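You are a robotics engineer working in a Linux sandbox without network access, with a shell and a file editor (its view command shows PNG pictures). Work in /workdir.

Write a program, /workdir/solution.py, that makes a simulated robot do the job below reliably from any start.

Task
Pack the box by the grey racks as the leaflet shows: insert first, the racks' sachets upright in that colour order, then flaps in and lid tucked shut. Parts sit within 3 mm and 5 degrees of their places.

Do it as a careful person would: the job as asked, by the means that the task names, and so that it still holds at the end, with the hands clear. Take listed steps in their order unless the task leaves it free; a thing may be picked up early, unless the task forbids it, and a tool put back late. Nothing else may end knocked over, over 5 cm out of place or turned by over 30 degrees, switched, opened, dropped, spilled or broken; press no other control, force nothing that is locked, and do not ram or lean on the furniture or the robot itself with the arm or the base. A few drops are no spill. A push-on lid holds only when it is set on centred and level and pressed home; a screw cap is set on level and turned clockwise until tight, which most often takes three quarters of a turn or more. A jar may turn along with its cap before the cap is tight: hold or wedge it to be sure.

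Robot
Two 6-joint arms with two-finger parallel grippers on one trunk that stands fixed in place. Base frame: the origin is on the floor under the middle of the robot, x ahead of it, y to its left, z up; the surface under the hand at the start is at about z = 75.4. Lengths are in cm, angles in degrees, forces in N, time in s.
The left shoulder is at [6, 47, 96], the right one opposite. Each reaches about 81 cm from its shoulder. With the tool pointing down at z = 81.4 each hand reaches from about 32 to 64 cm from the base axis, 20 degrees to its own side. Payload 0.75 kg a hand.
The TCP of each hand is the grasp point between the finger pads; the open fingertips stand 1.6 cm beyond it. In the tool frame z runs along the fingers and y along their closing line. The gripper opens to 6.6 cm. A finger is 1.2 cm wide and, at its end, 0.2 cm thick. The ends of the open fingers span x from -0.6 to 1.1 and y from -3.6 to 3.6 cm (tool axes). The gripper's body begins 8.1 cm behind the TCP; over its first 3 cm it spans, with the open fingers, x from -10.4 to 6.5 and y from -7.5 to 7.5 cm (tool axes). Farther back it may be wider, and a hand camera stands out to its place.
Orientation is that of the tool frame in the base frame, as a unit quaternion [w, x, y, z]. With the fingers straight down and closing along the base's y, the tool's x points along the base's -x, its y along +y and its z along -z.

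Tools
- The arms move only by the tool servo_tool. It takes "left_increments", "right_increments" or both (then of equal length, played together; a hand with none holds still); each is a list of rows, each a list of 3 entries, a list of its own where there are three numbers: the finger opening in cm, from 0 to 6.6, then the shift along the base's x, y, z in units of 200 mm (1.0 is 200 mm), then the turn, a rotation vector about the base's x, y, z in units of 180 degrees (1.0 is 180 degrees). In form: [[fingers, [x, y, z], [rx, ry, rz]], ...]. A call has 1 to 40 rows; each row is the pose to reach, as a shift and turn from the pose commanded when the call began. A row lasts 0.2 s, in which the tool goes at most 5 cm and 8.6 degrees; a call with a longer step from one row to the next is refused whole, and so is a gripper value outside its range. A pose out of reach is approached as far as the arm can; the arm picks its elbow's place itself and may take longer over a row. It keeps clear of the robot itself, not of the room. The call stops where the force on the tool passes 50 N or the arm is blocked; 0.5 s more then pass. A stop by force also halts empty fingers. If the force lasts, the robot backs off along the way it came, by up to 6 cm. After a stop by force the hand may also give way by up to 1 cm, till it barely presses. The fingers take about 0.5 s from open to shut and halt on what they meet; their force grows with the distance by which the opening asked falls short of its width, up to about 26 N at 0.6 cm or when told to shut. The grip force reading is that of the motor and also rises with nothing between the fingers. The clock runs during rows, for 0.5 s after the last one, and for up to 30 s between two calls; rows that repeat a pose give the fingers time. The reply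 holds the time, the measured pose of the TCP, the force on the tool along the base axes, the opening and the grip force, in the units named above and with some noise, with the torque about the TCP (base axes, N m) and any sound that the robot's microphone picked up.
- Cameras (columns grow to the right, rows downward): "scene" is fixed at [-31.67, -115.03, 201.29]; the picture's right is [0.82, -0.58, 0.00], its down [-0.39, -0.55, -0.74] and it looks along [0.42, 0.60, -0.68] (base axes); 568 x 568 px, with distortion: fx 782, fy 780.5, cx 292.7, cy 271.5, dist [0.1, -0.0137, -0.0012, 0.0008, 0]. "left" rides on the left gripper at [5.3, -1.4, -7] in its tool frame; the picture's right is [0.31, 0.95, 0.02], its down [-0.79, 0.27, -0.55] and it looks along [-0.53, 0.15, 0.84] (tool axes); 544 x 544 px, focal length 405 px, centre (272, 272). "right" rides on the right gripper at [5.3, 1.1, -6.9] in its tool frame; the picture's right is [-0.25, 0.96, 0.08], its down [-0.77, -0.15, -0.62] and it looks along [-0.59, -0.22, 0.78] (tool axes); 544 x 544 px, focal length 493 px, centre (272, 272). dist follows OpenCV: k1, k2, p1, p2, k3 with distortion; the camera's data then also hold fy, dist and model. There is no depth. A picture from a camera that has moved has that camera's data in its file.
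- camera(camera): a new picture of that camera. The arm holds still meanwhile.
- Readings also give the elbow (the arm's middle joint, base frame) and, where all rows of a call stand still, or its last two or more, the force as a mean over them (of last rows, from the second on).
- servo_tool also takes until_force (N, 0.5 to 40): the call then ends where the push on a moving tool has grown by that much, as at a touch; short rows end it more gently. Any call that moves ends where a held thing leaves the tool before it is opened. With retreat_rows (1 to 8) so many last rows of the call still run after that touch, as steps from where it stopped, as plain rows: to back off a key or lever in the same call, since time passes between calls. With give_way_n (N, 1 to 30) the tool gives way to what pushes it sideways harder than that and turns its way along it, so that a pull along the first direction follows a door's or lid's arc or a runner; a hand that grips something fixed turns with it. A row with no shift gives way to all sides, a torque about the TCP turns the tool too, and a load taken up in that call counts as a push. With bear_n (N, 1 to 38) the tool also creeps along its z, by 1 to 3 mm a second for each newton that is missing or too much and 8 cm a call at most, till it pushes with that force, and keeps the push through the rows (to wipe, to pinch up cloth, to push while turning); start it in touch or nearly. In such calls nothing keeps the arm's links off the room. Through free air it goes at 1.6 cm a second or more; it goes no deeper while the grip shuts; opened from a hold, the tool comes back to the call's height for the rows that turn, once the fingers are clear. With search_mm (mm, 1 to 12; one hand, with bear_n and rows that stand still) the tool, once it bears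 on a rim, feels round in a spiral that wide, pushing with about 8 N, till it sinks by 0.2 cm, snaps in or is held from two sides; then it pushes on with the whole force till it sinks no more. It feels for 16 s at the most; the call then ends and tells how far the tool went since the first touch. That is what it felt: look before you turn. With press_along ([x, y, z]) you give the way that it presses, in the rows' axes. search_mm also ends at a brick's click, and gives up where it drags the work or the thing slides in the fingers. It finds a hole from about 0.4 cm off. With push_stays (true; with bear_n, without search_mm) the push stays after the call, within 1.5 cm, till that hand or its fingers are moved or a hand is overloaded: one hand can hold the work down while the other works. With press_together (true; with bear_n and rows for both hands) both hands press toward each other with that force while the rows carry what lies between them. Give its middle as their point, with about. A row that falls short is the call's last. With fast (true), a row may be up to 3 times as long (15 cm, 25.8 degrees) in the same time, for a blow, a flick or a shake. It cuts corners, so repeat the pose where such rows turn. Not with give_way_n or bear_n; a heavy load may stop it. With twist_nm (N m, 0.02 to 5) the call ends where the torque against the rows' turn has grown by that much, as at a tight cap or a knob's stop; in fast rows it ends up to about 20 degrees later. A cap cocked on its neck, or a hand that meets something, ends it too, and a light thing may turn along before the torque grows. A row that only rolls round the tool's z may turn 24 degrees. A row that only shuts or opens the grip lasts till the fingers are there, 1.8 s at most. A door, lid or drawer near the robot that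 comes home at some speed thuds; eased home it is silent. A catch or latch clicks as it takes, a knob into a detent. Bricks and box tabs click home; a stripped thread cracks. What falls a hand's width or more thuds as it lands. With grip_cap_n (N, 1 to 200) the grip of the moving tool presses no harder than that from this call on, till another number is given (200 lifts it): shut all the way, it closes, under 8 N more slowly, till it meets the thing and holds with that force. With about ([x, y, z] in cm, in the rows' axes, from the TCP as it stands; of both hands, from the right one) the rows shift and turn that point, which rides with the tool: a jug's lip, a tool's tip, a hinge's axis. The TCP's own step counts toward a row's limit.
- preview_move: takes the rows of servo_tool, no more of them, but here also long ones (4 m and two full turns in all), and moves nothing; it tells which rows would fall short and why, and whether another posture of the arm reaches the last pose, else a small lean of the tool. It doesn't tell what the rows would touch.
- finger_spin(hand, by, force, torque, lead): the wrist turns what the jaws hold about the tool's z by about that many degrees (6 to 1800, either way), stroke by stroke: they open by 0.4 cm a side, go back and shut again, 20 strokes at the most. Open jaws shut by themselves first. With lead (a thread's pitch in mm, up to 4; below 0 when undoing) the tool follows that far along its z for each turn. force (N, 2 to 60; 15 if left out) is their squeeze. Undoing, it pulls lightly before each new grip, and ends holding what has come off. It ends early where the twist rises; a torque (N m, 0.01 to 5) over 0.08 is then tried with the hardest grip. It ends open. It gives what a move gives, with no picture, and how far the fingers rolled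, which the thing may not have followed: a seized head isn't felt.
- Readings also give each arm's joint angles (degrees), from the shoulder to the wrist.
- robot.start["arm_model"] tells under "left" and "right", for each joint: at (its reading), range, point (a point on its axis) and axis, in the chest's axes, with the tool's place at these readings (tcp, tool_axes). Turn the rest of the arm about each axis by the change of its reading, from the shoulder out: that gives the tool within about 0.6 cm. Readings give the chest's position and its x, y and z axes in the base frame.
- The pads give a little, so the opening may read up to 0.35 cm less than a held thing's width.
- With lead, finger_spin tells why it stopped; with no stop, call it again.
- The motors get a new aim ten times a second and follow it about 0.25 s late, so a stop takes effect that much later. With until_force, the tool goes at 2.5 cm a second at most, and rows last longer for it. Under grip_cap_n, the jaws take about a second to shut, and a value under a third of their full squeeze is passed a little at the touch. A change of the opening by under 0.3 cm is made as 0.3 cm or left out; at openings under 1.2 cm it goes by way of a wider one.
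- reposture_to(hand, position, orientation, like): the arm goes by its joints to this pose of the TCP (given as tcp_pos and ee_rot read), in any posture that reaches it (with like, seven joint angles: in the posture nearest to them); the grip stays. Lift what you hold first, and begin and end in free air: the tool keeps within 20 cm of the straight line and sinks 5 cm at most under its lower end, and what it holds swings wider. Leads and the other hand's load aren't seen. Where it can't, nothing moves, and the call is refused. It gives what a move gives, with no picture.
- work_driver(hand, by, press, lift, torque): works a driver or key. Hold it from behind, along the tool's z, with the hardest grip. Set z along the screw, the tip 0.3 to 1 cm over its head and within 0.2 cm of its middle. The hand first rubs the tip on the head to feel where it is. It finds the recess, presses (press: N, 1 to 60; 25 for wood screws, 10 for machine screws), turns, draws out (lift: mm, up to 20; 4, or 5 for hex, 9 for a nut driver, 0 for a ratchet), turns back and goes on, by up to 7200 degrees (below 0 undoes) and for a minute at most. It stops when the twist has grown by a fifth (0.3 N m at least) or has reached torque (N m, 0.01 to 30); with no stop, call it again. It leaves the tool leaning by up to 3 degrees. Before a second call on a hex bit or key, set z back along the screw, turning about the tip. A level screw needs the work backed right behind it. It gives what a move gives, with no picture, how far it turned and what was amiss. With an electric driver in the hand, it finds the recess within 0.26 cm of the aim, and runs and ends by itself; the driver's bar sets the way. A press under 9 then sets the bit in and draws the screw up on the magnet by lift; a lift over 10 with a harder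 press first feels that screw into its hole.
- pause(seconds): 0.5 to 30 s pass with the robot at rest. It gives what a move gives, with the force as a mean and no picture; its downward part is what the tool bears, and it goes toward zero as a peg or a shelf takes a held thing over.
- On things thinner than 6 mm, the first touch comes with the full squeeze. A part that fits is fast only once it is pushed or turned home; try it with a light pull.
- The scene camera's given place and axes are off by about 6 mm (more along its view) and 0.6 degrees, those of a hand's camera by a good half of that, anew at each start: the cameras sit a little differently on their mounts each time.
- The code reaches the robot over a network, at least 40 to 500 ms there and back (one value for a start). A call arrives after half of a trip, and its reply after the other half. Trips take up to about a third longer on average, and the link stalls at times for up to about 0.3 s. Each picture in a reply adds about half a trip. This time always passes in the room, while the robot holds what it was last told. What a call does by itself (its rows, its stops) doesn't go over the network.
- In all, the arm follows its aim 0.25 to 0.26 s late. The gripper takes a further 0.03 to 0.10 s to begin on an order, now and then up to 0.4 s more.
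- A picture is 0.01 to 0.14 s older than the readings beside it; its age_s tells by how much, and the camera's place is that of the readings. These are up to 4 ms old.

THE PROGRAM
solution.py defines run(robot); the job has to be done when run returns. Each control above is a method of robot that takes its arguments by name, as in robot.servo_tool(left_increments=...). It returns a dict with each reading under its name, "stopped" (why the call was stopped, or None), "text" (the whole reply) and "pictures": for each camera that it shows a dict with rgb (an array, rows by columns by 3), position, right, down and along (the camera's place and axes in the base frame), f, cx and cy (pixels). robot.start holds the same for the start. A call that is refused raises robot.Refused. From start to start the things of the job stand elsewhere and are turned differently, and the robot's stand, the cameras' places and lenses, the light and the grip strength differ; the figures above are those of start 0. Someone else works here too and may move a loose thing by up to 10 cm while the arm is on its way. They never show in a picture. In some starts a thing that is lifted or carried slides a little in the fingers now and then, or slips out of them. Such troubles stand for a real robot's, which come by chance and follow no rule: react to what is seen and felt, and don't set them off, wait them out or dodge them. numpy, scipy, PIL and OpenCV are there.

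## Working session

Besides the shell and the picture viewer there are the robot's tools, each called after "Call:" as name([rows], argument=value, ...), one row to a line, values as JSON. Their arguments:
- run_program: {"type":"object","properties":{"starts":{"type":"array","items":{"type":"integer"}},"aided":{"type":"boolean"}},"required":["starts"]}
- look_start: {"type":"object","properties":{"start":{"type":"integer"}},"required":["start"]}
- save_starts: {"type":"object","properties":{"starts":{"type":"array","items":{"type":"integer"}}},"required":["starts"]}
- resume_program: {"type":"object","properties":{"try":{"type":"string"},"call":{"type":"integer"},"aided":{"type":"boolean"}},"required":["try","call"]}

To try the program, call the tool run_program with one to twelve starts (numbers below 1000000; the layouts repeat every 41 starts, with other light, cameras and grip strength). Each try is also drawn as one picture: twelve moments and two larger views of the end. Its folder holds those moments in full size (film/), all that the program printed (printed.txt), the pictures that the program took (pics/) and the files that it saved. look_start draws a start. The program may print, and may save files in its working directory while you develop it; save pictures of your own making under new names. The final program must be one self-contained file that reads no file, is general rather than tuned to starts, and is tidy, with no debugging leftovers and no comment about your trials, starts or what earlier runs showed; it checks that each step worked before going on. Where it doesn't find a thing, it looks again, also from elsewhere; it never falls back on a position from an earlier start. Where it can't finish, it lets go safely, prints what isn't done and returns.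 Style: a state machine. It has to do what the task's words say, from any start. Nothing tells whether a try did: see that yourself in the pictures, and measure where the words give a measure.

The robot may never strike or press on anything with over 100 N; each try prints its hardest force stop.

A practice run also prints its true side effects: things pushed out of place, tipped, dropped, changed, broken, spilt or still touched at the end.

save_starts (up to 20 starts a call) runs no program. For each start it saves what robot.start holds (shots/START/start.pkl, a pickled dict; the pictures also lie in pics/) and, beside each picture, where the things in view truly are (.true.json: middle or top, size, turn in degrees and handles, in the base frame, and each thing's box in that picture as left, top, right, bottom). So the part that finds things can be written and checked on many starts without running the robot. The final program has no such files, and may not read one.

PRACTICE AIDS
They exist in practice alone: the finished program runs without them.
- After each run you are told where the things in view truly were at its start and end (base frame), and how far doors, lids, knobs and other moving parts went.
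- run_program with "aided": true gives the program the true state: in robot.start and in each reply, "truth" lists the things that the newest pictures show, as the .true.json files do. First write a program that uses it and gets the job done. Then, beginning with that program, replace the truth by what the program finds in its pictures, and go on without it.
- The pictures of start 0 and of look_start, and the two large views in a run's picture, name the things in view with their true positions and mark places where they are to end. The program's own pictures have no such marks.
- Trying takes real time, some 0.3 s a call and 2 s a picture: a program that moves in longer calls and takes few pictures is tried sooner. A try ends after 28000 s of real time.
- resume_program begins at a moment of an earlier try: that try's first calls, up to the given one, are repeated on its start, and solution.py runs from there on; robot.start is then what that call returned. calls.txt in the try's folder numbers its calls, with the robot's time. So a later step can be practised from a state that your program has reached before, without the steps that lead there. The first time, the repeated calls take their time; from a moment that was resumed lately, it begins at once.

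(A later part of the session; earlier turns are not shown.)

View /workdir/out/ov0.png

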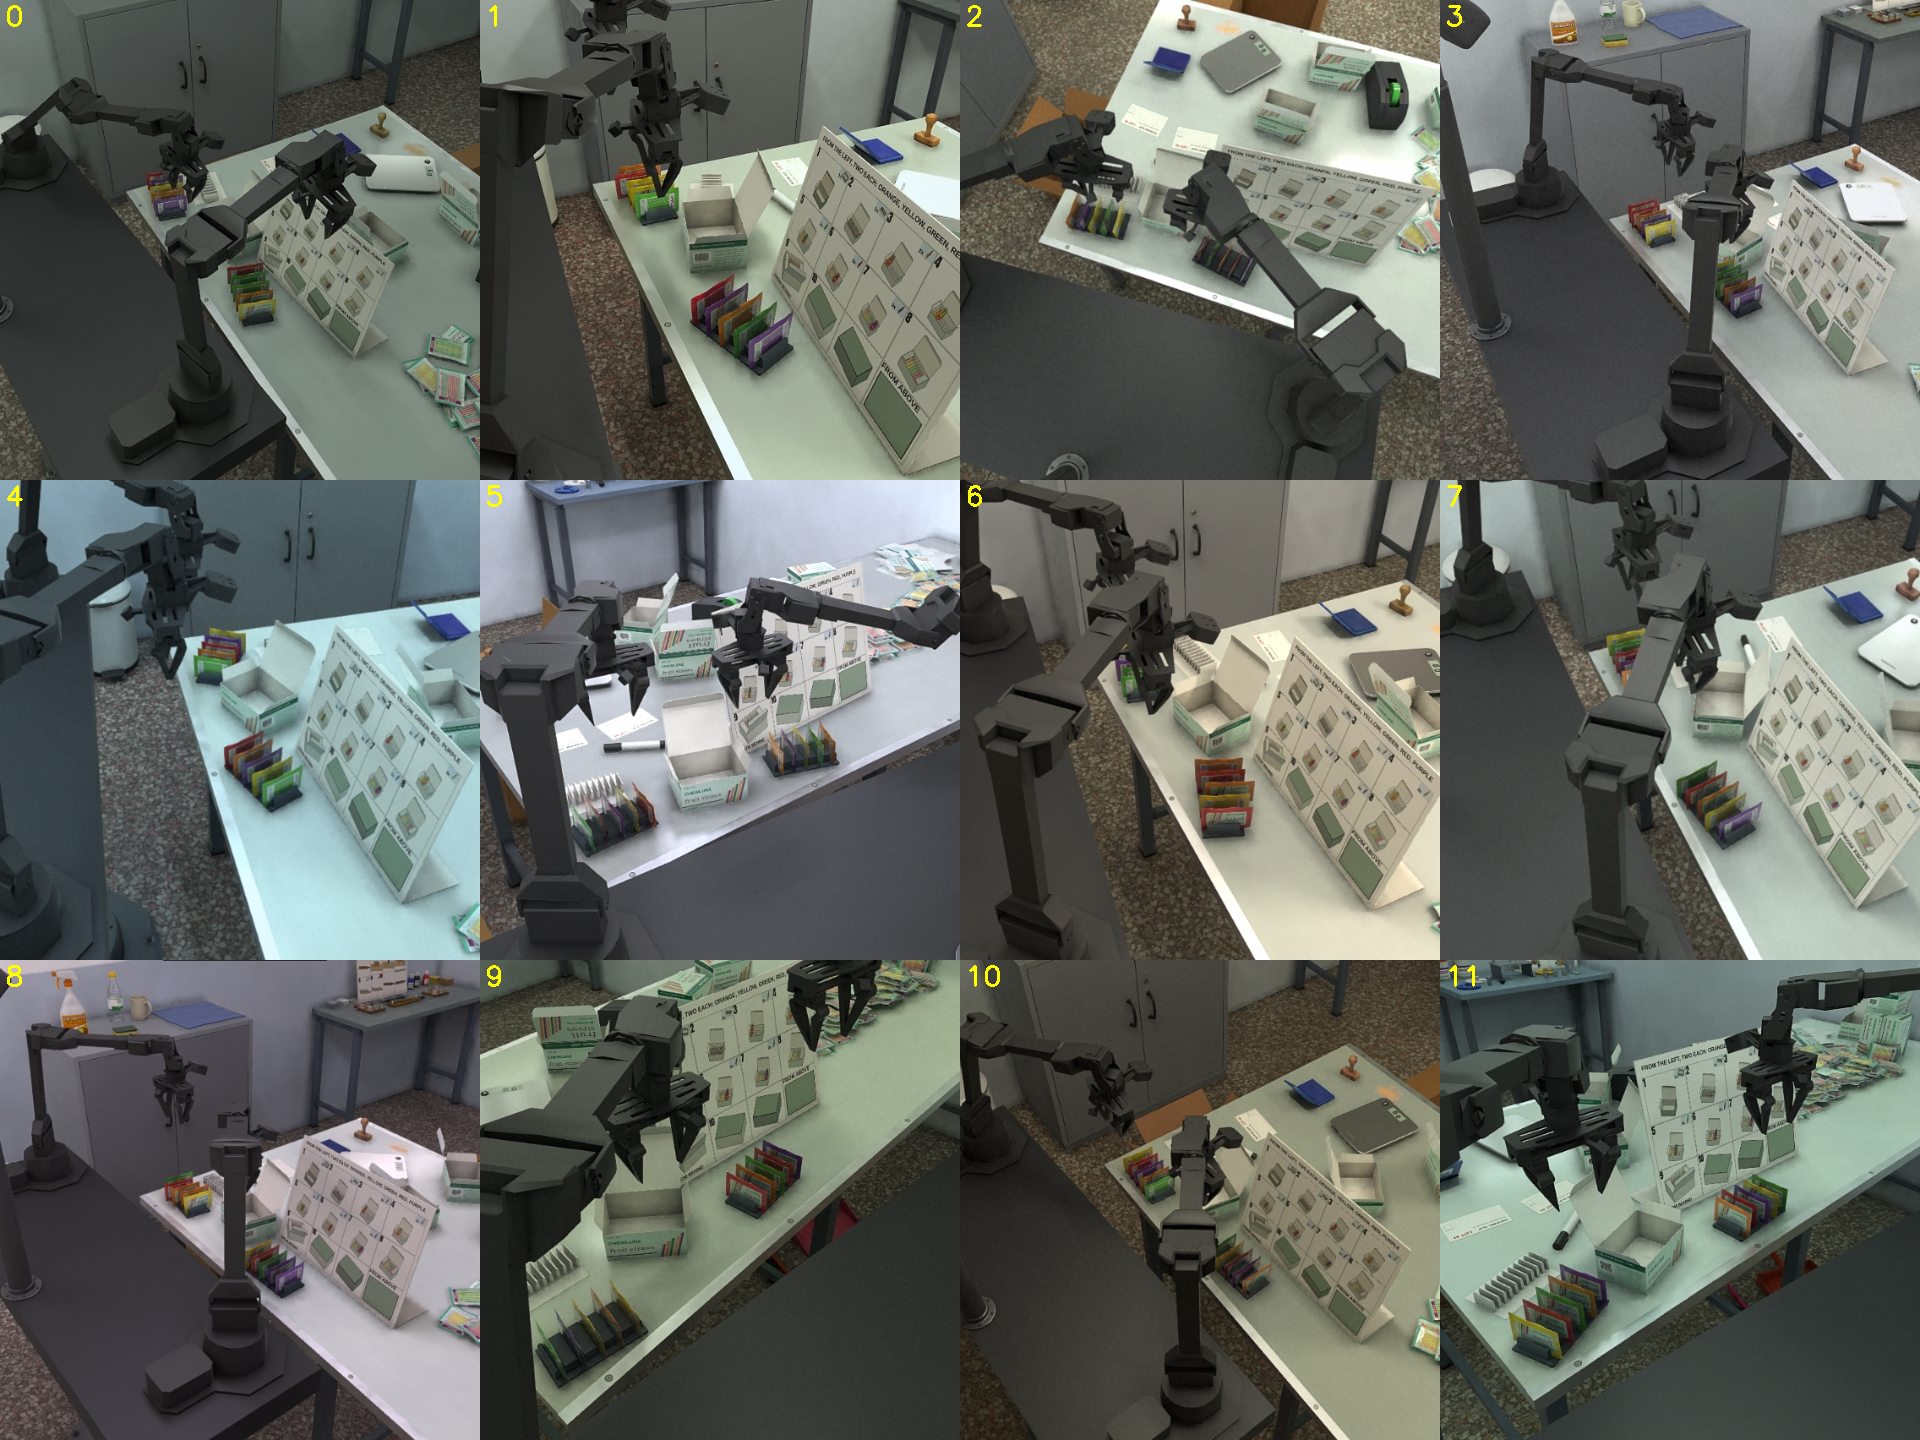

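View /workdir/out/ov12.png

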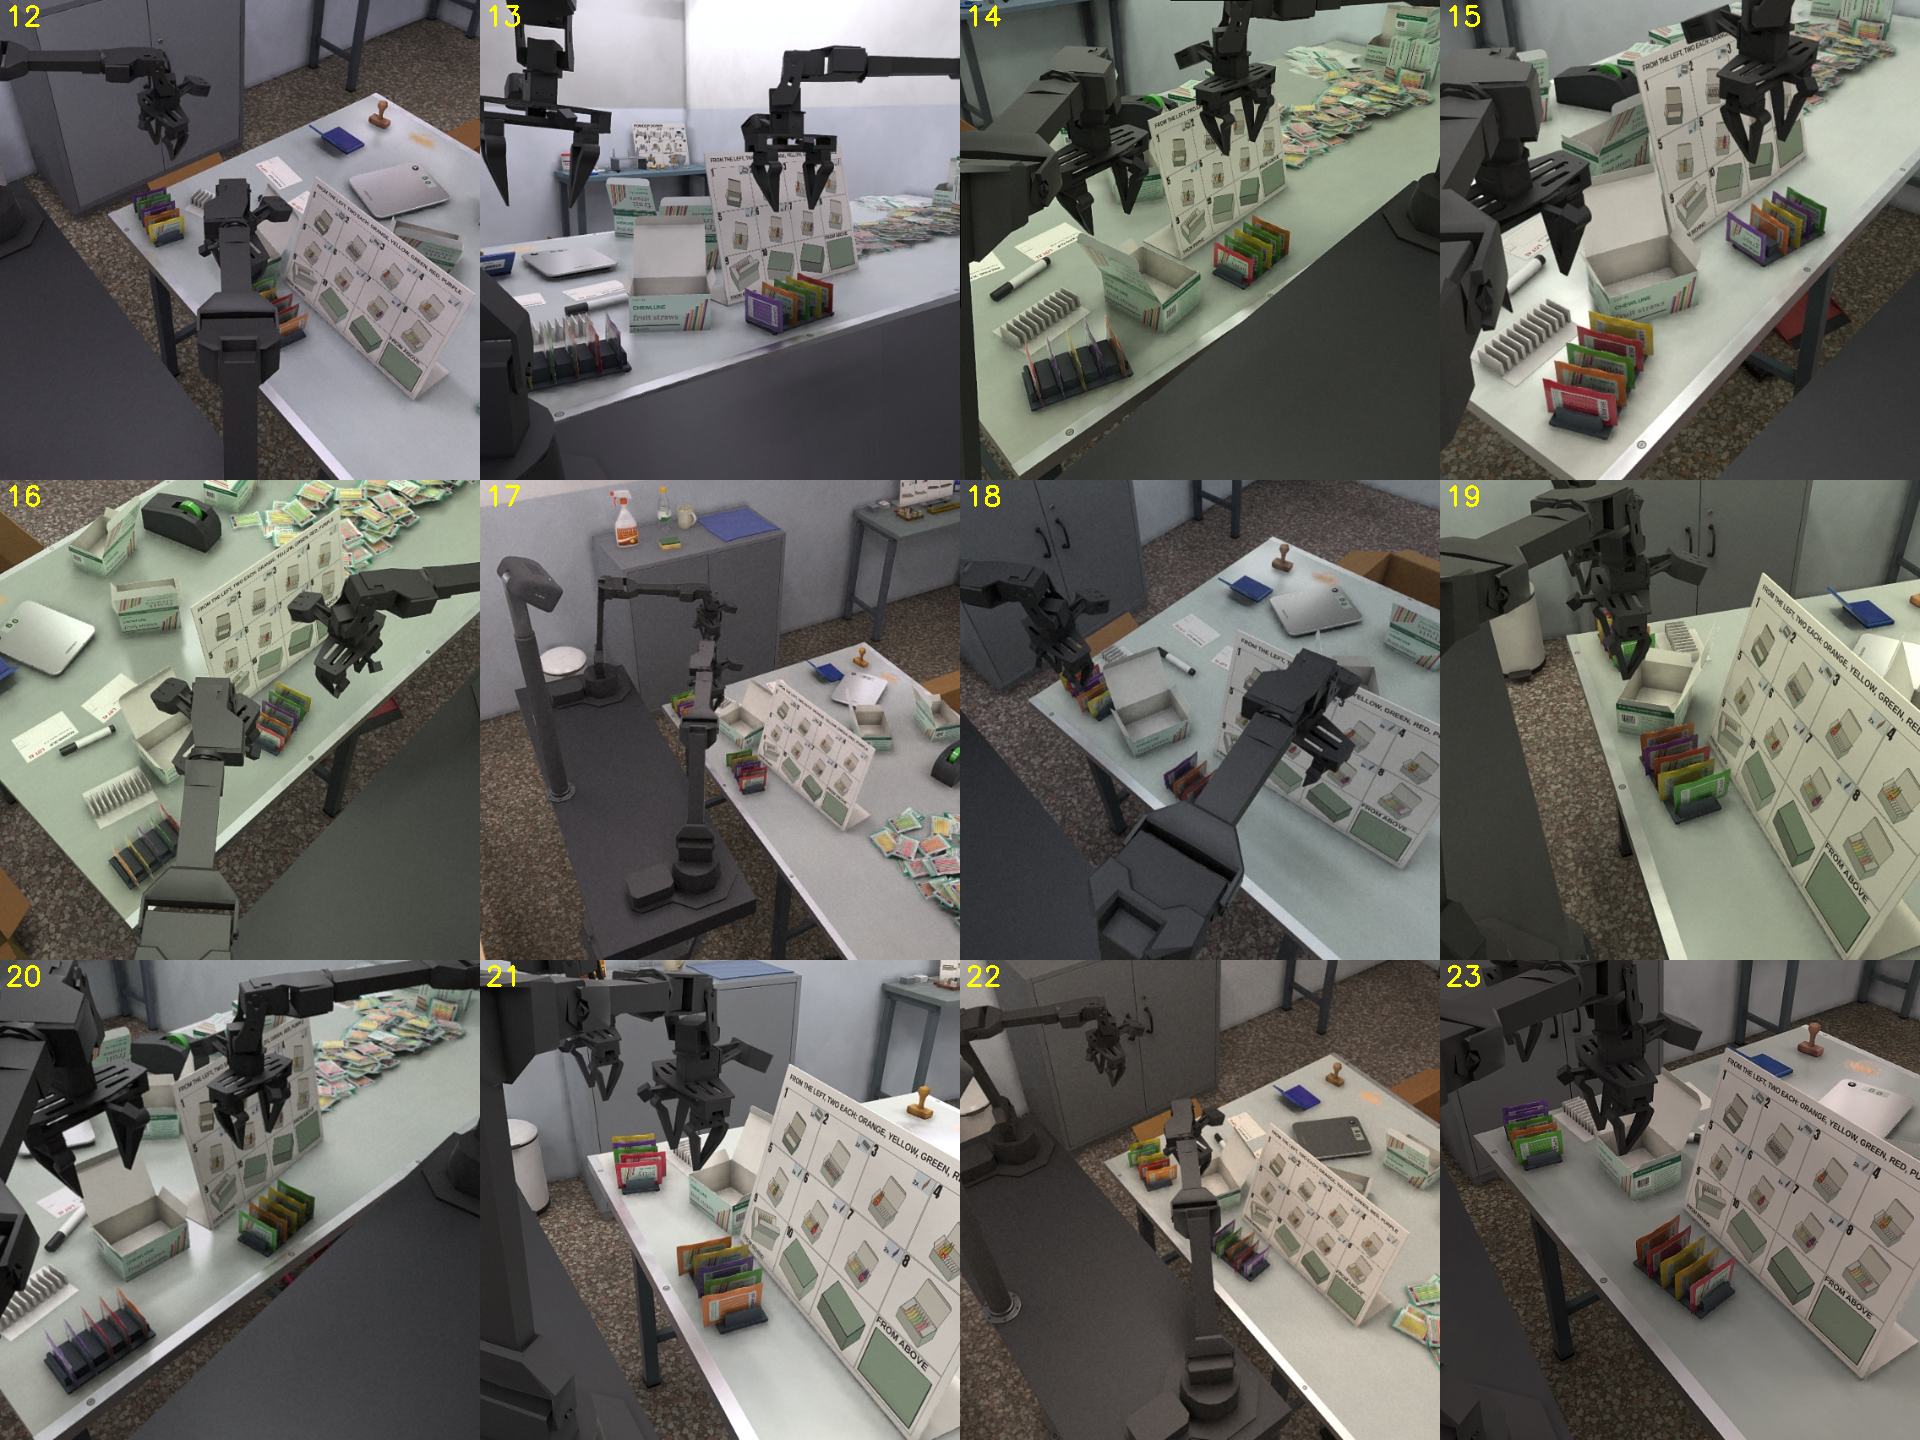

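```bash
cd /workdir; python3 - <<'E'
import json,numpy as np
seen=set()
for s in range(40):
    for c in ['scene','left','right']:
        for t in json.load(open(f'shots/{s}/pics/000_{c}.true.json'))['things']:
            if (t['name'][0]=='s' and 'insert' not in t['name'] and s<8) or t['name']=='leaflet' or (s in(14,18,38,28) and t['name'] in('variety box','variety box lid')) or (s==26 and 'insert' in t['name']):
                k=(s,t['name'],str(t['centre']))
                if k not in seen: print(s,c,t); seen.add(k)
E
python3 - <<'E'
import json,numpy as np
for s in range(40):
    for c in ['scene','left','right']:
        L=[t for t in json.load(open(f'/workdir/shots/{s}/pics/000_{c}.true.json'))['things'] if 'dust' in t['name']]
        if L:
            t=L[0]; a=np.array(t['axis'])*(1 if 'right' in t['name'] else -1); print(s,round(np.degrees(np.arctan2(a[1],a[0]))),end=' | '); break
E
```

```text
2 scene {'name': 'sachet rack', 'centre': [35.2, -19.6, 76.8], 'size': [15.6, 7.8, 2.9], 'yaw': -103.0, 'tilt': 0, 'foot_top_z': [75.3, 78.3], 'box': [274, 280, 351, 341]}
3 scene {'name': 'sachet rack', 'centre': [37.5, -8.7, 76.3], 'size': [15.6, 7.8, 2.9], 'yaw': -87.0, 'tilt': 0, 'foot_top_z': [74.9, 77.8], 'box': [326, 344, 381, 377]}
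4 scene {'name': 'sachet rack', 'centre': [46.7, 22.0, 76.0], 'size': [15.0, 7.5, 2.8], 'yaw': -117.0, 'tilt': 0, 'foot_top_z': [74.6, 77.4], 'box': [231, 204, 288, 244]}
6 scene {'name': 'sachet rack', 'centre': [39.3, 24.0, 77.5], 'size': [15.9, 8.0, 3.0], 'yaw': -100.0, 'tilt': 0, 'foot_top_z': [76.0, 79.0], 'box': [197, 249, 235, 264]}
7 scene {'name': 'sachet rack', 'centre': [34.1, 22.0, 76.7], 'size': [15.8, 7.9, 3.0], 'yaw': -94.0, 'tilt': 0, 'foot_top_z': [75.2, 78.1]}
14 scene {'name': 'variety box', 'centre': [38.1, -1.4, 78.5], 'size': [13.8, 10.3, 6.5], 'yaw': 5.0, 'tilt': 0, 'foot_top_z': [75.3, 81.8], 'box': [167, 291, 285, 395]}
14 scene {'name': 'variety box lid', 'centre': [37.6, 5.8, 86.5], 'handles': [[37.4, 7.9, 90.9]], 'moves': 'turns', 'axis': [-1.0, -0.08, 0.0], 'pivot': [37.7, 3.7, 81.9], 'now': 115.0, 'shut_open': [0.0, 115.0], 'box': [137, 285, 238, 360]}
18 scene {'name': 'variety box', 'centre': [47.3, 1.1, 78.3], 'size': [13.4, 10.0, 6.3], 'yaw': -16.0, 'tilt': 0, 'foot_top_z': [75.2, 81.5], 'box': [184, 247, 272, 330]}
18 scene {'name': 'variety box lid', 'centre': [49.2, 7.9, 86.1], 'handles': [[49.8, 9.9, 90.4]], 'moves': 'turns', 'axis': [-0.96, 0.27, 0.0], 'pivot': [48.6, 5.9, 81.6], 'now': 115.0, 'shut_open': [0.0, 115.0], 'box': [168, 201, 248, 273]}
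18 scene {'name': 'leaflet', 'centre': [62.0, -33.2, 90.5], 'size': [43.6, 12.0, 30.7], 'yaw': -81.0, 'tilt': 0, 'foot_top_z': [75.2, 105.9], 'box': [299, 175, 587, 463]}
20 scene {'name': 'leaflet', 'centre': [48.2, -30.2, 89.6], 'size': [41.0, 11.3, 28.9], 'yaw': -87.0, 'tilt': 0, 'foot_top_z': [75.2, 104.1], 'box': [200, 68, 384, 320]}
21 scene {'name': 'leaflet', 'centre': [53.4, -36.8, 90.1], 'size': [44.7, 12.3, 31.5], 'yaw': -96.0, 'tilt': 0, 'foot_top_z': [74.3, 105.8], 'box': [307, 121, 573, 577]}
24 scene {'name': 'leaflet', 'centre': [50.4, -35.0, 90.5], 'size': [41.8, 11.5, 29.5], 'yaw': -92.0, 'tilt': 0, 'foot_top_z': [75.7, 105.2], 'box': [321, 250, 495, 458]}
26 scene {'name': 'slotted insert', 'centre': [59.5, 19.7, 76.0], 'size': [13.4, 9.8, 2.7], 'yaw': -6.0, 'tilt': 0, 'foot_top_z': [74.6, 77.3], 'box': [239, 204, 271, 237]}
27 scene {'name': 'leaflet', 'centre': [52.1, -33.0, 88.6], 'size': [41.1, 11.3, 29.0], 'yaw': -92.0, 'tilt': 0, 'foot_top_z': [74.1, 103.1], 'box': [325, 199, 492, 431]}
28 scene {'name': 'variety box', 'centre': [41.8, 5.6, 78.2], 'size': [13.6, 10.1, 6.4], 'yaw': -46.0, 'tilt': 0, 'foot_top_z': [75.0, 81.4], 'box': [238, 267, 309, 325]}
28 scene {'name': 'variety box lid', 'centre': [47.0, 10.6, 86.1], 'handles': [[48.5, 12.0, 90.4]], 'moves': 'turns', 'axis': [-0.69, 0.72, 0.0], 'pivot': [45.5, 9.1, 81.5], 'now': 115.0, 'shut_open': [0.0, 115.0], 'box': [239, 220, 305, 268]}
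28 scene {'name': 'leaflet', 'centre': [45.2, -26.0, 89.4], 'size': [40.8, 11.2, 28.7], 'yaw': -95.0, 'tilt': 0, 'foot_top_z': [75.0, 103.7], 'box': [313, 219, 586, 467]}
34 scene {'name': 'leaflet', 'centre': [50.2, -34.5, 91.0], 'size': [43.6, 12.0, 30.7], 'yaw': -87.0, 'tilt': 0, 'foot_top_z': [75.6, 106.3], 'box': [159, 7, 376, 306]}
38 scene {'name': 'variety box', 'centre': [44.7, 4.9, 78.3], 'size': [14.4, 10.8, 6.8], 'yaw': -17.0, 'tilt': 0, 'foot_top_z': [74.9, 81.7], 'box': [177, 259, 276, 371]}
38 scene {'name': 'variety box lid', 'centre': [47.0, 12.2, 86.7], 'handles': [[47.6, 14.3, 91.3]], 'moves': 'turns', 'axis': [-0.96, 0.3, 0.0], 'pivot': [46.3, 10.1, 81.8], 'now': 115.0, 'shut_open': [0.0, 115.0], 'box': [141, 254, 213, 348]}
0 -6 | 1 -13 | 2 -1 | 3 16 | 4 24 | 5 -13 | 6 13 | 7 -29 | 8 -10 | 9 -34 | 10 -14 | 11 26 | 12 -7 | 13 -28 | 14 95 | 15 -22 | 16 -6 | 17 16 | 18 74 | 19 -36 | 20 -9 | 21 5 | 22 -13 | 23 3 | 24 31 | 25 -3 | 26 13 | 27 0 | 28 44 | 29 -32 | 30 13 | 31 -19 | 32 -16 | 33 12 | 34 5 | 35 11 | 36 10 | 37 -27 | 38 73 | 39 -2 | 
```

```bash
cd /workdir; python3 - <<'E'
import pickle,numpy as np
from scipy.spatial.transform import Rotation as R
np.set_printoptions(precision=2,suppress=True,linewidth=200)
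for s in range(0,40,2):
    d=pickle.load(open(f'shots/{s}/start.pkl','rb'))
    o=[]
    for h in ['left','right']:
        q=d[h+'_ee_rot'];M=R.from_quat(q[1:]+q[:1]).as_matrix();p=np.array(d[h+'_tcp_pos']);c=d['pictures'][h]
        o+= [p.round(0),M.T@(c['position']-p),M.T@c['along'],M.T@c['right'],'dist' in c]
    print(s,*o)
E
cat > dev/probe_lib.py <<'E'
import pickle, time
import numpy as np, cv2
from scipy.spatial.transform import Rotation as Rot
np.set_printoptions(precision=2, suppress=True, linewidth=200)
DOWN = np.diag([-1.0, 1.0, -1.0])
def rz(a): return Rot.from_euler('z', a, degrees=True).as_matrix()
def ry(a): return Rot.from_euler('y', a, degrees=True).as_matrix()
def rx(a): return Rot.from_euler('x', a, degrees=True).as_matrix()
class P:
    def __init__(s, robot):
        s.r = robot; s.last = robot.start; s.grip = {h: robot.start[h+'_gripper_width'] for h in ('left','right')}; s.log = []
        s.grip={h:min(6.6,max(0,g)) for h,g in s.grip.items()}
    def pose(s, h):
        q = s.last[h + '_ee_rot']
        return np.array(s.last[h + '_tcp_pos']), Rot.from_quat(list(q[1:]) + [q[0]]).as_matrix()
    def move(s, h, p=None, R=None, g=None, v=3.0, w=7.0, hold=0, **kw):
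        p0, R0 = s.pose(h)
        p = p0 if p is None else np.array(p, float); R = R0 if R is None else R
        if g is not None: s.grip[h] = g
        return s.rel(h, p - p0, Rot.from_matrix(R @ R0.T).as_rotvec(degrees=True), v=v, w=w, hold=hold, **kw)
    def rel(s, h, d, rv=(0,0,0), g=None, v=3.0, w=7.0, hold=0, **kw):
        d=np.array(d,float); rv=np.array(rv,float)
        if g is not None: s.grip[h] = g
        n = int(max(1, np.ceil(np.linalg.norm(d) / v), np.ceil(np.linalg.norm(rv) / w)))
        rows = [[float(s.grip[h]), list(map(float, d * min(k,n) / n / 20)), list(map(float, rv * min(k,n) / n / 180))] for k in range(1, n + 1+hold)]
        s.last = s.r.servo_tool(**{h + '_increments': rows}, **kw)
        if s.last['stopped']: print('STOP', s.last['stopped'])
        return s.last
    def show(s, h, tag=''):
        p,R=s.pose(h); L=s.last
        print(tag, 't', L['time_s'], p, Rot.from_matrix(R@DOWN.T).as_rotvec(degrees=True), 'F', L[h+'_wrist_force'], 'w', L[h+'_gripper_width'], L[h+'_grip_force'], 'q', L[h+'_joint angles'])
    def pic(s, c, tag=''):
        r = s.r.camera(camera=c); s.last = r
        r = dict(r); r['tag'] = tag
        s.log.append(r)
        return r
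    def save(s):
        pickle.dump([s.r.start] + s.log, open('log.pkl', 'wb'))
def thing(r, name):
    T = r['truth']
    T = T['things'] if isinstance(T, dict) and 'things' in T else T
    return [t for t in T if t['name'] == name]
E
cat dev/probe_lib.py - > solution.py <<'E'
def run(robot):
    print(type(robot.start.get('truth')), str(robot.start.get('truth'))[:300])
    print([m for m in dir(robot) if not m.startswith('_')])
    s = P(robot)
    t=time.time()
    r=s.move('right', [25, -33, 103], ry(-35) @ DOWN); s.show('right'); print(time.time()-t, r['pictures'].keys()); print(r['text'])
    s.pic('right', 'leaflet');print(time.time()-t)
    s.move('right', [36, -22, 100], ry(-35) @ DOWN); s.show('right')
    s.pic('right', 'leaflet')
    s.move('right', [36, -42, 100], ry(-35) @ DOWN); s.show('right')
    s.pic('right', 'leaflet')
    s.move('left', [48, 17.6, 90], DOWN); s.show('left')
    s.pic('left', 'insert')
    s.move('left', [52.3, 17.6, 86], rz(-21) @ DOWN); s.show('left')
    s.pic('left', 'insert')
    s.move('left', [52.3, 17.6, 92], rz(-21) @ ry(30)@ DOWN); s.show('left')
    s.pic('left', 'insert')
    s.move('left', [52.3, 21, 90], rz(-100) @ DOWN); s.show('left')
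    s.pic('left', 'insert')
    s.move('left', [39, 27, 88], rz(-90) @ DOWN); s.show('left')
    s.pic('left', 'rack')
    s.move('left', [37, 20.6, 87], DOWN); s.show('left')
    s.pic('left', 'rack')
    s.move('left', [37, 20.6, 87], DOWN, g=1.5, hold=3); s.show('left')
    s.pic('left', 'rack')
    s.move('left', [37, 20.6, 87], DOWN, g=0, hold=3); s.show('left')
    s.pic('left', 'rack')
    s.move('left', [40, 2, 95], rz(-13)@DOWN, g=6.6); s.show('left')
    s.pic('left', 'box')
    s.move('left', [46, 1, 99], rz(-13)@ry(30)@DOWN, g=6.6); s.show('left')
    s.pic('left', 'box')
    s.move('left', [50, 12, 97], rz(-103)@ry(-15)@DOWN, g=6.6); s.show('left')
    s.pic('left', 'box')
    s.pic('scene')
    print(time.time()-t)
    s.save()
E
```

```text
0 [29. -3. 98.] [ 5.25 -1.46 -7.06] [-0.53  0.16  0.83] [0.32 0.95 0.02] False [ 39. -41. 111.] [ 5.23  1.17 -6.88] [-0.59 -0.22  0.78] [-0.25  0.96  0.08] False
2 [ 34.   9. 103.] [ 5.17 -1.1  -7.3 ] [-0.53  0.12  0.84] [0.3  0.95 0.06] False [ 33. -14. 101.] [ 5.46  1.33 -6.83] [-0.51 -0.15  0.85] [-0.2   0.98  0.06] False
4 [38. 16. 97.] [ 5.11 -1.98 -7.35] [-0.5   0.2   0.84] [ 0.24  0.97 -0.08] False [ 31. -16. 104.] [ 5.4   1.53 -7.16] [-0.62 -0.14  0.77] [-0.29  0.96 -0.06] False
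6 [ 33.  12. 104.] [ 5.33 -1.93 -7.46] [-0.57  0.11  0.81] [0.28 0.96 0.06] False [ 31. -17. 106.] [ 5.4   1.13 -6.73] [-0.57 -0.13  0.81] [-0.25  0.97 -0.02] False
8 [ 36.  21. 104.] [ 4.71 -0.8  -7.03] [-0.6   0.2   0.77] [ 0.27  0.96 -0.04] False [ 34. -11.  98.] [ 5.57  1.54 -7.2 ] [-0.6  -0.11  0.79] [-0.17  0.99  0.  ] False
10 [ 27.  11. 108.] [ 4.89 -1.82 -6.83] [-0.61  0.18  0.77] [ 0.2   0.98 -0.06] False [ 31. -16. 104.] [ 5.53  1.73 -7.18] [-0.61 -0.16  0.77] [-0.31  0.95 -0.04] False
12 [ 42.  29. 102.] [ 5.46 -0.93 -7.25] [-0.56  0.12  0.82] [ 0.18  0.98 -0.02] False [35. -8. 98.] [ 5.1   1.94 -6.98] [-0.56 -0.1   0.82] [-0.24  0.97 -0.05] False
14 [ 34.  10. 101.] [ 4.69 -1.14 -6.84] [-0.58  0.09  0.81] [0.3  0.95 0.11] False [ 32. -16. 104.] [ 5.35  1.15 -6.94] [-0.52 -0.16  0.84] [-0.2   0.98  0.06] False
16 [ 31.  17. 106.] [ 5.64 -1.2  -7.27] [-0.6   0.2   0.78] [ 0.23  0.97 -0.08] False [ 27. -10. 107.] [ 5.17  1.29 -6.94] [-0.63 -0.17  0.76] [-0.2   0.98  0.05] False
18 [ 35.   7. 100.] [ 4.9  -1.39 -7.23] [-0.56  0.21  0.8 ] [0.35 0.94 0.  ] False [ 47. -36. 103.] [ 5.24  1.9  -6.74] [-0.58 -0.15  0.8 ] [-0.19  0.98  0.04] False
20 [ 31.  17. 110.] [ 4.71 -1.7  -6.97] [-0.63  0.14  0.76] [ 0.17  0.98 -0.04] False [ 33. -12. 101.] [ 5.59  1.08 -7.19] [-0.6  -0.11  0.79] [-0.29  0.95 -0.09] False
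22 [ 32.  32. 109.] [ 5.2  -1.18 -7.31] [-0.51  0.13  0.85] [ 0.21  0.98 -0.02] False [35. -1. 98.] [ 5.51  1.95 -7.2 ] [-0.66 -0.1   0.74] [-0.25  0.96 -0.09] False
24 [ 28.   6. 106.] [ 5.15 -0.82 -6.98] [-0.62  0.18  0.77] [ 0.27  0.96 -0.01] False [ 43. -31. 105.] [ 5.76  1.12 -7.23] [-0.61 -0.13  0.78] [-0.27  0.96 -0.04] False
26 [ 33.  13. 104.] [ 5.26 -1.52 -7.29] [-0.63  0.21  0.75] [ 0.29  0.96 -0.02] False [ 34. -10. 100.] [ 4.56  1.46 -6.84] [-0.55 -0.12  0.83] [-0.29  0.95 -0.06] False
28 [ 27.  11. 108.] [ 5.   -1.03 -7.26] [-0.57  0.11  0.82] [0.25 0.97 0.05] False [ 27. -11. 108.] [ 5.39  1.79 -7.  ] [-0.52 -0.21  0.83] [-0.21  0.97  0.12] False
30 [ 32.  16. 104.] [ 4.75 -1.89 -7.27] [-0.54  0.14  0.83] [0.27 0.96 0.02] False [ 27. -10. 106.] [ 4.59  1.22 -6.79] [-0.55 -0.21  0.81] [-0.36  0.93 -0.01] False
32 [ 33.  13. 100.] [ 4.63 -1.89 -7.17] [-0.6   0.2   0.77] [ 0.21  0.97 -0.09] False [ 31. -18. 107.] [ 5.04  0.79 -6.68] [-0.52 -0.16  0.84] [-0.19  0.98  0.08] False
34 [ 28.   8. 107.] [ 4.86 -1.58 -7.41] [-0.58  0.12  0.8 ] [0.21 0.98 0.01] False [ 40. -20.  98.] [ 4.98  0.92 -6.76] [-0.59 -0.1   0.8 ] [-0.2   0.98 -0.03] False
36 [ 27.  10. 109.] [ 5.05 -1.45 -7.14] [-0.53  0.12  0.84] [0.32 0.95 0.06] False [ 38. -17.  97.] [ 4.56  1.23 -6.85] [-0.64 -0.18  0.75] [-0.22  0.97  0.04] False
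38 [ 42.  32. 104.] [ 5.15 -2.02 -7.23] [-0.55  0.13  0.83] [ 0.16  0.99 -0.04] False [ 35.  -4. 101.] [ 5.26  1.41 -6.98] [-0.59 -0.21  0.78] [-0.24  0.97  0.08] False
```

Call:
run_program(starts=[1], aided=true)

```text
start 1: the program crashed; ended at 3 s after 2 calls; force stops 0; side effects: none; picture: runs/004_start1/film.png
truly, at the start (base frame, cm): variety box middle [46.2, 0.6, 78.4], turned -103.0 degrees; slotted insert middle [52.3, 17.6, 76.4], turned -111.0 degrees; orange sachet middle [41.9, -23.1, 78.9]; orange sachet middle [38.9, 26.8, 78.9]; lemon sachet middle [39.1, 17.4, 78.9]; lemon sachet middle [39.1, 20.6, 78.9]; apple sachet middle [39.2, 14.3, 78.9]; apple sachet middle [43.1, -25.9, 78.9]; berry sachet middle [37.3, 23.7, 78.9]; berry sachet middle [39.5, -17.3, 78.9]; grape sachet middle [44.3, -28.8, 78.9]; grape sachet middle [40.7, -20.2, 78.9]; variety box right dust flap middle [44.8, -6.9, 82.9], turned to 118.0 degrees (shut 0.0, open 150.0); variety box tuck flap middle [55.4, -1.5, 92.1], turned to 62.0 degrees (shut 10.0, open 80.0); variety box lid middle [53.5, -1.1, 86.6], turned to 115.0 degrees (shut 0.0, open 115.0); variety box left dust flap middle [48.2, 7.9, 82.9], turned to 118.0 degrees (shut 0.0, open 150.0)
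truly, at the end (base frame, cm): variety box middle [46.2, 0.6, 78.4], turned -103.0 degrees; slotted insert middle [52.3, 17.6, 76.4], turned -111.0 degrees; orange sachet middle [41.9, -23.1, 78.9]; orange sachet middle [38.9, 26.8, 78.9]; lemon sachet middle [39.1, 17.4, 78.9]; lemon sachet middle [39.1, 20.6, 78.9]; apple sachet middle [39.2, 14.3, 78.9]; apple sachet middle [43.1, -25.9, 78.9]; berry sachet middle [37.3, 23.7, 78.9]; berry sachet middle [39.5, -17.3, 78.9]; grape sachet middle [44.3, -28.8, 78.9]; grape sachet middle [40.7, -20.2, 78.9]; variety box left dust flap middle [48.2, 7.9, 82.9], turned to 118.0 degrees (shut 0.0, open 150.0); sachet rack middle [39.0, 20.6, 76.5], turned -89.0 degrees; variety box tuck flap middle [55.4, -1.5, 92.1], turned to 62.0 degrees (shut 10.0, open 80.0); variety box lid middle [53.5, -1.1, 86.6], turned to 115.0 degrees (shut 0.0, open 115.0)
truly, parts that move: variety box right dust flap turns from 0 (shut) to 150 (open) degrees: 118 at the start, 118 to 118 on the way, 118 at the end; variety box tuck flap turns from 10 (shut) to 80 (open) degrees: 62 at the start, 62 to 62 on the way, 62 at the end; variety box lid turns from 0 (shut) to 115 (open) degrees: 115 at the start, 115 to 115 on the way, 115 at the end; variety box left dust flap turns from 0 (shut) to 150 (open) degrees: 118 at the start, 118 to 118 on the way, 118 at the end
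<class 'list'> [{'name': 'variety box', 'centre': [46.2, 0.6, 78.4], 'size': [14.1, 10.5, 6.7], 'yaw': -103.0, 'tilt': 0, 'foot_top_z': [75.1, 81.7]}, {'name': 'slotted insert', 'centre': [52.3, 17.6, 76.4], 'size': [13.5, 9.9, 2.7], 'yaw': -111.0, 'tilt': 0, 'foot_top_z': [75.1, 77.8]}, {'name': 'orange sachet', 
['Refused', 'start']
 t 2.7 [ 25.15 -32.53 103.63] [  0.58 -34.8    0.23] F [7.4, 7.6, 4.0] w 6.61 0.1 q [61.3, -37.6, 0.0, 134.0, -32.2, 68.1, 69.1]
2.2774009704589844 dict_keys([])
time_s: 2.7
left_tcp_pos: [32.06, 15.06, 105.69]
left_ee_rot: [-0.004, 0.001, 1.0, 0.005]
left_wrist_force: [-2.7, 4.4, -2.8]
left_moment: [-0.23, -0.06, 0.04]
left_gripper_width: 6.61
left_grip_force: 0.1
left_joint angles: [50.8, 10.9, 0.0, 76.5, 0.0, 93.3, 50.7]
left_elbow: [13.29, 38.07, 124.31]
right_tcp_pos: [25.15, -32.53, 103.63]
right_ee_rot: [0.299, -0.002, 0.954, 0.005]
right_wrist_force: [7.4, 7.6, 4.0]
right_moment: [0.41, -0.01, 0.24]
right_gripper_width: 6.61
right_grip_force: 0.1
right_joint angles: [61.3, -37.6, 0.0, 134.0, -32.2, 68.1, 69.1]
right_elbow: [-0.51, -58.89, 123.41]
right joints allow a turn about the tool's z of: [100.0, -240.0]
chest position: [-0.01, -0.0, 96.0]
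chest axes: [[1.0, 0.0, 0.0], [0.0, 1.0, 0.0], [0.0, 0.0, 1.0]]
3.23994517326355
Traceback (most recent call last):
  File "solution.py", line 50, in run
    s.move('right', [36, -22, 100], ry(-35) @ DOWN); s.show('right')
    ~~~~~~^^^^^^^^^^^^^^^^^^^^^^^^^^^^^^^^^^^^^^^^^
  File "solution.py", line 17, in move
    p0, R0 = s.pose(h)
             ~~~~~~^^^
  File "solution.py", line 14, in pose
    q = s.last[h + '_ee_rot']
        ~~~~~~^^^^^^^^^^^^^^^
KeyError: 'right_ee_rot'
```

```bash
cd /workdir; sed -i "s/r = s.r.camera(camera=c); s.last = r/r = s.r.camera(camera=c); r = {**s.last, **r}/" dev/probe_lib.py solution.py; sed -i "s/s.pic('right', 'leaflet');print(time.time()-t)/print(s.pic('right', 'leaflet')['text']);print(time.time()-t)/; s/; print(r\['text'\])//" solution.py
```

```text
(no output)
```

Call:
run_program(starts=[1], aided=true)

```text
start 1: the program ran to its end; ended at 40 s after 29 calls; force stops 0; side effects: none; picture: runs/005_start1/film.png
truly, at the start (base frame, cm): variety box middle [46.2, 0.6, 78.4], turned -103.0 degrees; slotted insert middle [52.3, 17.6, 76.4], turned -111.0 degrees; orange sachet middle [41.9, -23.1, 78.9]; orange sachet middle [38.9, 26.8, 78.9]; lemon sachet middle [39.1, 17.4, 78.9]; lemon sachet middle [39.1, 20.6, 78.9]; apple sachet middle [39.2, 14.3, 78.9]; apple sachet middle [43.1, -25.9, 78.9]; berry sachet middle [37.3, 23.7, 78.9]; berry sachet middle [39.5, -17.3, 78.9]; grape sachet middle [44.3, -28.8, 78.9]; grape sachet middle [40.7, -20.2, 78.9]; variety box right dust flap middle [44.8, -6.9, 82.9], turned to 118.0 degrees (shut 0.0, open 150.0); variety box tuck flap middle [55.4, -1.5, 92.1], turned to 62.0 degrees (shut 10.0, open 80.0); variety box lid middle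 [53.5, -1.1, 86.6], turned to 115.0 degrees (shut 0.0, open 115.0); variety box left dust flap middle [48.2, 7.9, 82.9], turned to 118.0 degrees (shut 0.0, open 150.0)
truly, at the end (base frame, cm): variety box middle [46.2, 0.6, 78.4], turned -103.0 degrees; slotted insert middle [52.3, 17.6, 76.4], turned -111.0 degrees; orange sachet middle [41.9, -23.1, 78.9]; orange sachet middle [38.9, 26.8, 78.9]; apple sachet middle [43.1, -25.9, 78.9]; berry sachet middle [39.5, -17.3, 78.9]; grape sachet middle [44.3, -28.8, 78.9]; grape sachet middle [40.7, -20.2, 78.9]; variety box left dust flap middle [48.2, 7.9, 82.9], turned to 118.0 degrees (shut 0.0, open 150.0); variety box tuck flap middle [55.4, -1.5, 92.1], turned to 62.0 degrees (shut 10.0, open 80.0); variety box lid middle [53.5, -1.1, 86.6], turned to 115.0 degrees (shut 0.0, open 115.0); variety box right dust flap middle [44.8, -6.9, 82.9], turned to 118.0 degrees (shut 0.0, open 150.0); sachet rack middle [39.0, 20.6, 76.5], turned -89.0 degrees; marker pen middle [66.2, 10.2, 76.0], turned 9.0 degrees; leaflet middle [57.7, -32.2, 89.5], turned -92.0 degrees; sachet rack middle [41.9, -23.1, 76.5], turned -67.0 degrees
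truly, parts that move: variety box right dust flap turns from 0 (shut) to 150 (open) degrees: 118 at the start, 118 to 118 on the way, 118 at the end; variety box tuck flap turns from 10 (shut) to 80 (open) degrees: 62 at the start, 62 to 62 on the way, 62 at the end; variety box lid turns from 0 (shut) to 115 (open) degrees: 115 at the start, 115 to 115 on the way, 115 at the end; variety box left dust flap turns from 0 (shut) to 150 (open) degrees: 118 at the start, 118 to 118 on the way, 118 at the end
<class 'list'> [{'name': 'variety box', 'centre': [46.2, 0.6, 78.4], 'size': [14.1, 10.5, 6.7], 'yaw': -103.0, 'tilt': 0, 'foot_top_z': [75.1, 81.7]}, {'name': 'slotted insert', 'centre': [52.3, 17.6, 76.4], 'size': [13.5, 9.9, 2.7], 'yaw': -111.0, 'tilt': 0, 'foot_top_z': [75.1, 77.8]}, {'name': 'orange sachet', 
['Refused', 'start']
 t 2.7 [ 25.15 -32.53 103.63] [  0.58 -34.8    0.23] F [7.4, 7.6, 4.0] w 6.61 0.1 q [61.3, -37.6, 0.0, 134.0, -32.2, 68.1, 69.1]
2.637747049331665 dict_keys([])
taken
3.5957798957824707
 t 5.2 [ 35.19 -22.68  99.8 ] [ -0.35 -35.17   0.23] F [-8.3, -9.6, -2.5] w 6.61 0.1 q [54.0, -7.4, 0.0, 117.7, -35.6, 53.5, 71.3]
 t 8.0 [ 36.45 -41.57  99.92] [  0.12 -34.55   0.23] F [11.0, 4.0, 3.5] w 6.61 0.0 q [15.7, -27.9, 0.0, 135.1, -13.5, 40.0, 23.2]
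 t 11.1 [47.52 17.97 90.08] [-0.11  0.11  0.34] F [-14.3, 9.3, -0.7] w 6.61 0.2 q [34.9, 33.9, 0.0, 70.7, 0.2, 75.5, 35.1]
 t 13.3 [52.31 17.31 86.07] [ -0.35   0.23 -21.32] F [-18.5, 11.7, -0.4] w 6.61 0.0 q [32.5, 46.1, 0.0, 56.3, 0.4, 77.7, 11.1]
 t 15.3 [52.36 17.53 88.21] [  2.43  13.05 -21.37] F [-10.1, 6.2, 1.4] w 6.61 0.0 q [31.6, 65.8, 0.0, 15.0, 2.6, 112.2, 10.8]
 t 19.3 [52.27 20.99 88.34] [ -3.     2.61 -99.39] F [23.0, -11.9, -1.0] w 6.61 0.1 q [28.8, 42.6, 0.0, 58.6, 1.5, 81.9, -70.9]
 t 21.8 [39.27 27.04 89.22] [  0.76  -0.51 -90.4 ] F [13.2, -7.4, -2.4] w 6.61 0.1 q [31.3, 12.8, 0.0, 106.6, -0.6, 60.0, -58.9]
 t 25.9 [36.87 20.73 88.04] [ 2.52 -0.46  0.  ] F [-10.1, 9.6, -0.2] w 6.61 0.0 q [41.4, 17.8, 0.0, 101.6, -2.4, 62.0, 42.6]
 t 28.1 [37.16 20.35 87.36] [-0.34 -0.46  0.  ] F [-2.7, 1.8, 3.6] w 1.56 0.1 q [40.6, 18.2, 0.0, 102.5, -0.2, 58.7, 40.7]
 t 30.3 [37.07 20.57 86.96] [ 0.   -0.34  0.11] F [1.8, -2.1, 5.5] w 0.0 20.4 q [40.4, 18.4, 0.0, 103.0, -0.2, 58.4, 40.6]
 t 33.1 [39.75  2.2  94.36] [  0.34   0.69 -12.86] F [-16.2, 21.3, -4.3] w 6.57 0.0 q [52.9, 48.9, 0.0, 35.2, 0.2, 96.8, 40.0]
 t 34.6 [40.01  1.83 94.71] [  0.92   2.53 -12.98] F [-12.8, 18.6, -4.3] w 6.57 0.2 q [52.6, 55.6, 0.0, 21.5, 1.3, 105.3, 39.8]
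 t 38.8 [50.07 12.05 96.91] [ -14.51   -9.23 -102.2 ] F [-15.3, 9.9, -2.8] w 6.57 0.1 q [33.3, 43.2, 0.0, 42.2, 14.5, 90.9, -68.9]
45.6021625995636
```

```bash
cd /workdir; ls runs/005_start1 runs/005_start1/pics; cat runs/005_start1/calls.txt | head -5; cat > dev/mont.py <<'E'
import sys,glob,cv2,numpy as np
def mont(files,out,cols=3,size=None):
    ims=[]
    for f in files:
        im=cv2.imread(f) if isinstance(f,str) else f
        if size: im=cv2.resize(im,(size,size),interpolation=cv2.INTER_AREA if size<im.shape[0] else cv2.INTER_CUBIC)
        if isinstance(f,str): cv2.putText(im,f.split('/')[-1][:-4],(5,20),0,0.6,(0,255,255),2)
        ims.append(im)
    h=max(i.shape[0] for i in ims);w=max(i.shape[1] for i in ims)
    ims=[cv2.copyMakeBorder(i,0,h-i.shape[0],0,w-i.shape[1],0) for i in ims]
    while len(ims)%cols: ims.append(ims[0]*0)
    cv2.imwrite(out,np.vstack([np.hstack(ims[r:r+cols]) for r in range(0,len(ims),cols)]))
if __name__=='__main__':
    mont(sys.argv[3:],'/workdir/out/m.png',int(sys.argv[1]),int(sys.argv[2]))
E
python3 dev/mont.py 3 640 $(ls runs/005_start1/pics/*.png | grep -v 000_ | head -6); cp out/m.png out/m1.png;  python3 dev/mont.py 3 640 $(ls runs/005_start1/pics/*.png | grep -v 000_ | tail -n +7)
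```

```text
runs/005_start1:
calls.txt
film
film.png
log.pkl
pics
printed.txt
solution.py

runs/005_start1/pics:
000_left.json
000_left.png
000_right.json
000_right.png
000_scene.json
000_scene.png
002_right.json
002_right.png
005_right.json
005_right.png
007_right.json
007_right.png
010_left.json
010_left.png
012_left.json
012_left.png
014_left.json
014_left.png
017_left.json
017_left.png
019_left.json
019_left.png
022_left.json
022_left.png
024_left.json
024_left.png
026_left.json
026_left.png
029_left.json
029_left.png
031_left.json
031_left.png
034_left.json
034_left.png
035_scene.json
035_scene.png
1 2.7 s servo_tool
2 3.0 s camera
3 5.2 s servo_tool
4 5.5 s camera
5 8.0 s servo_tool
```

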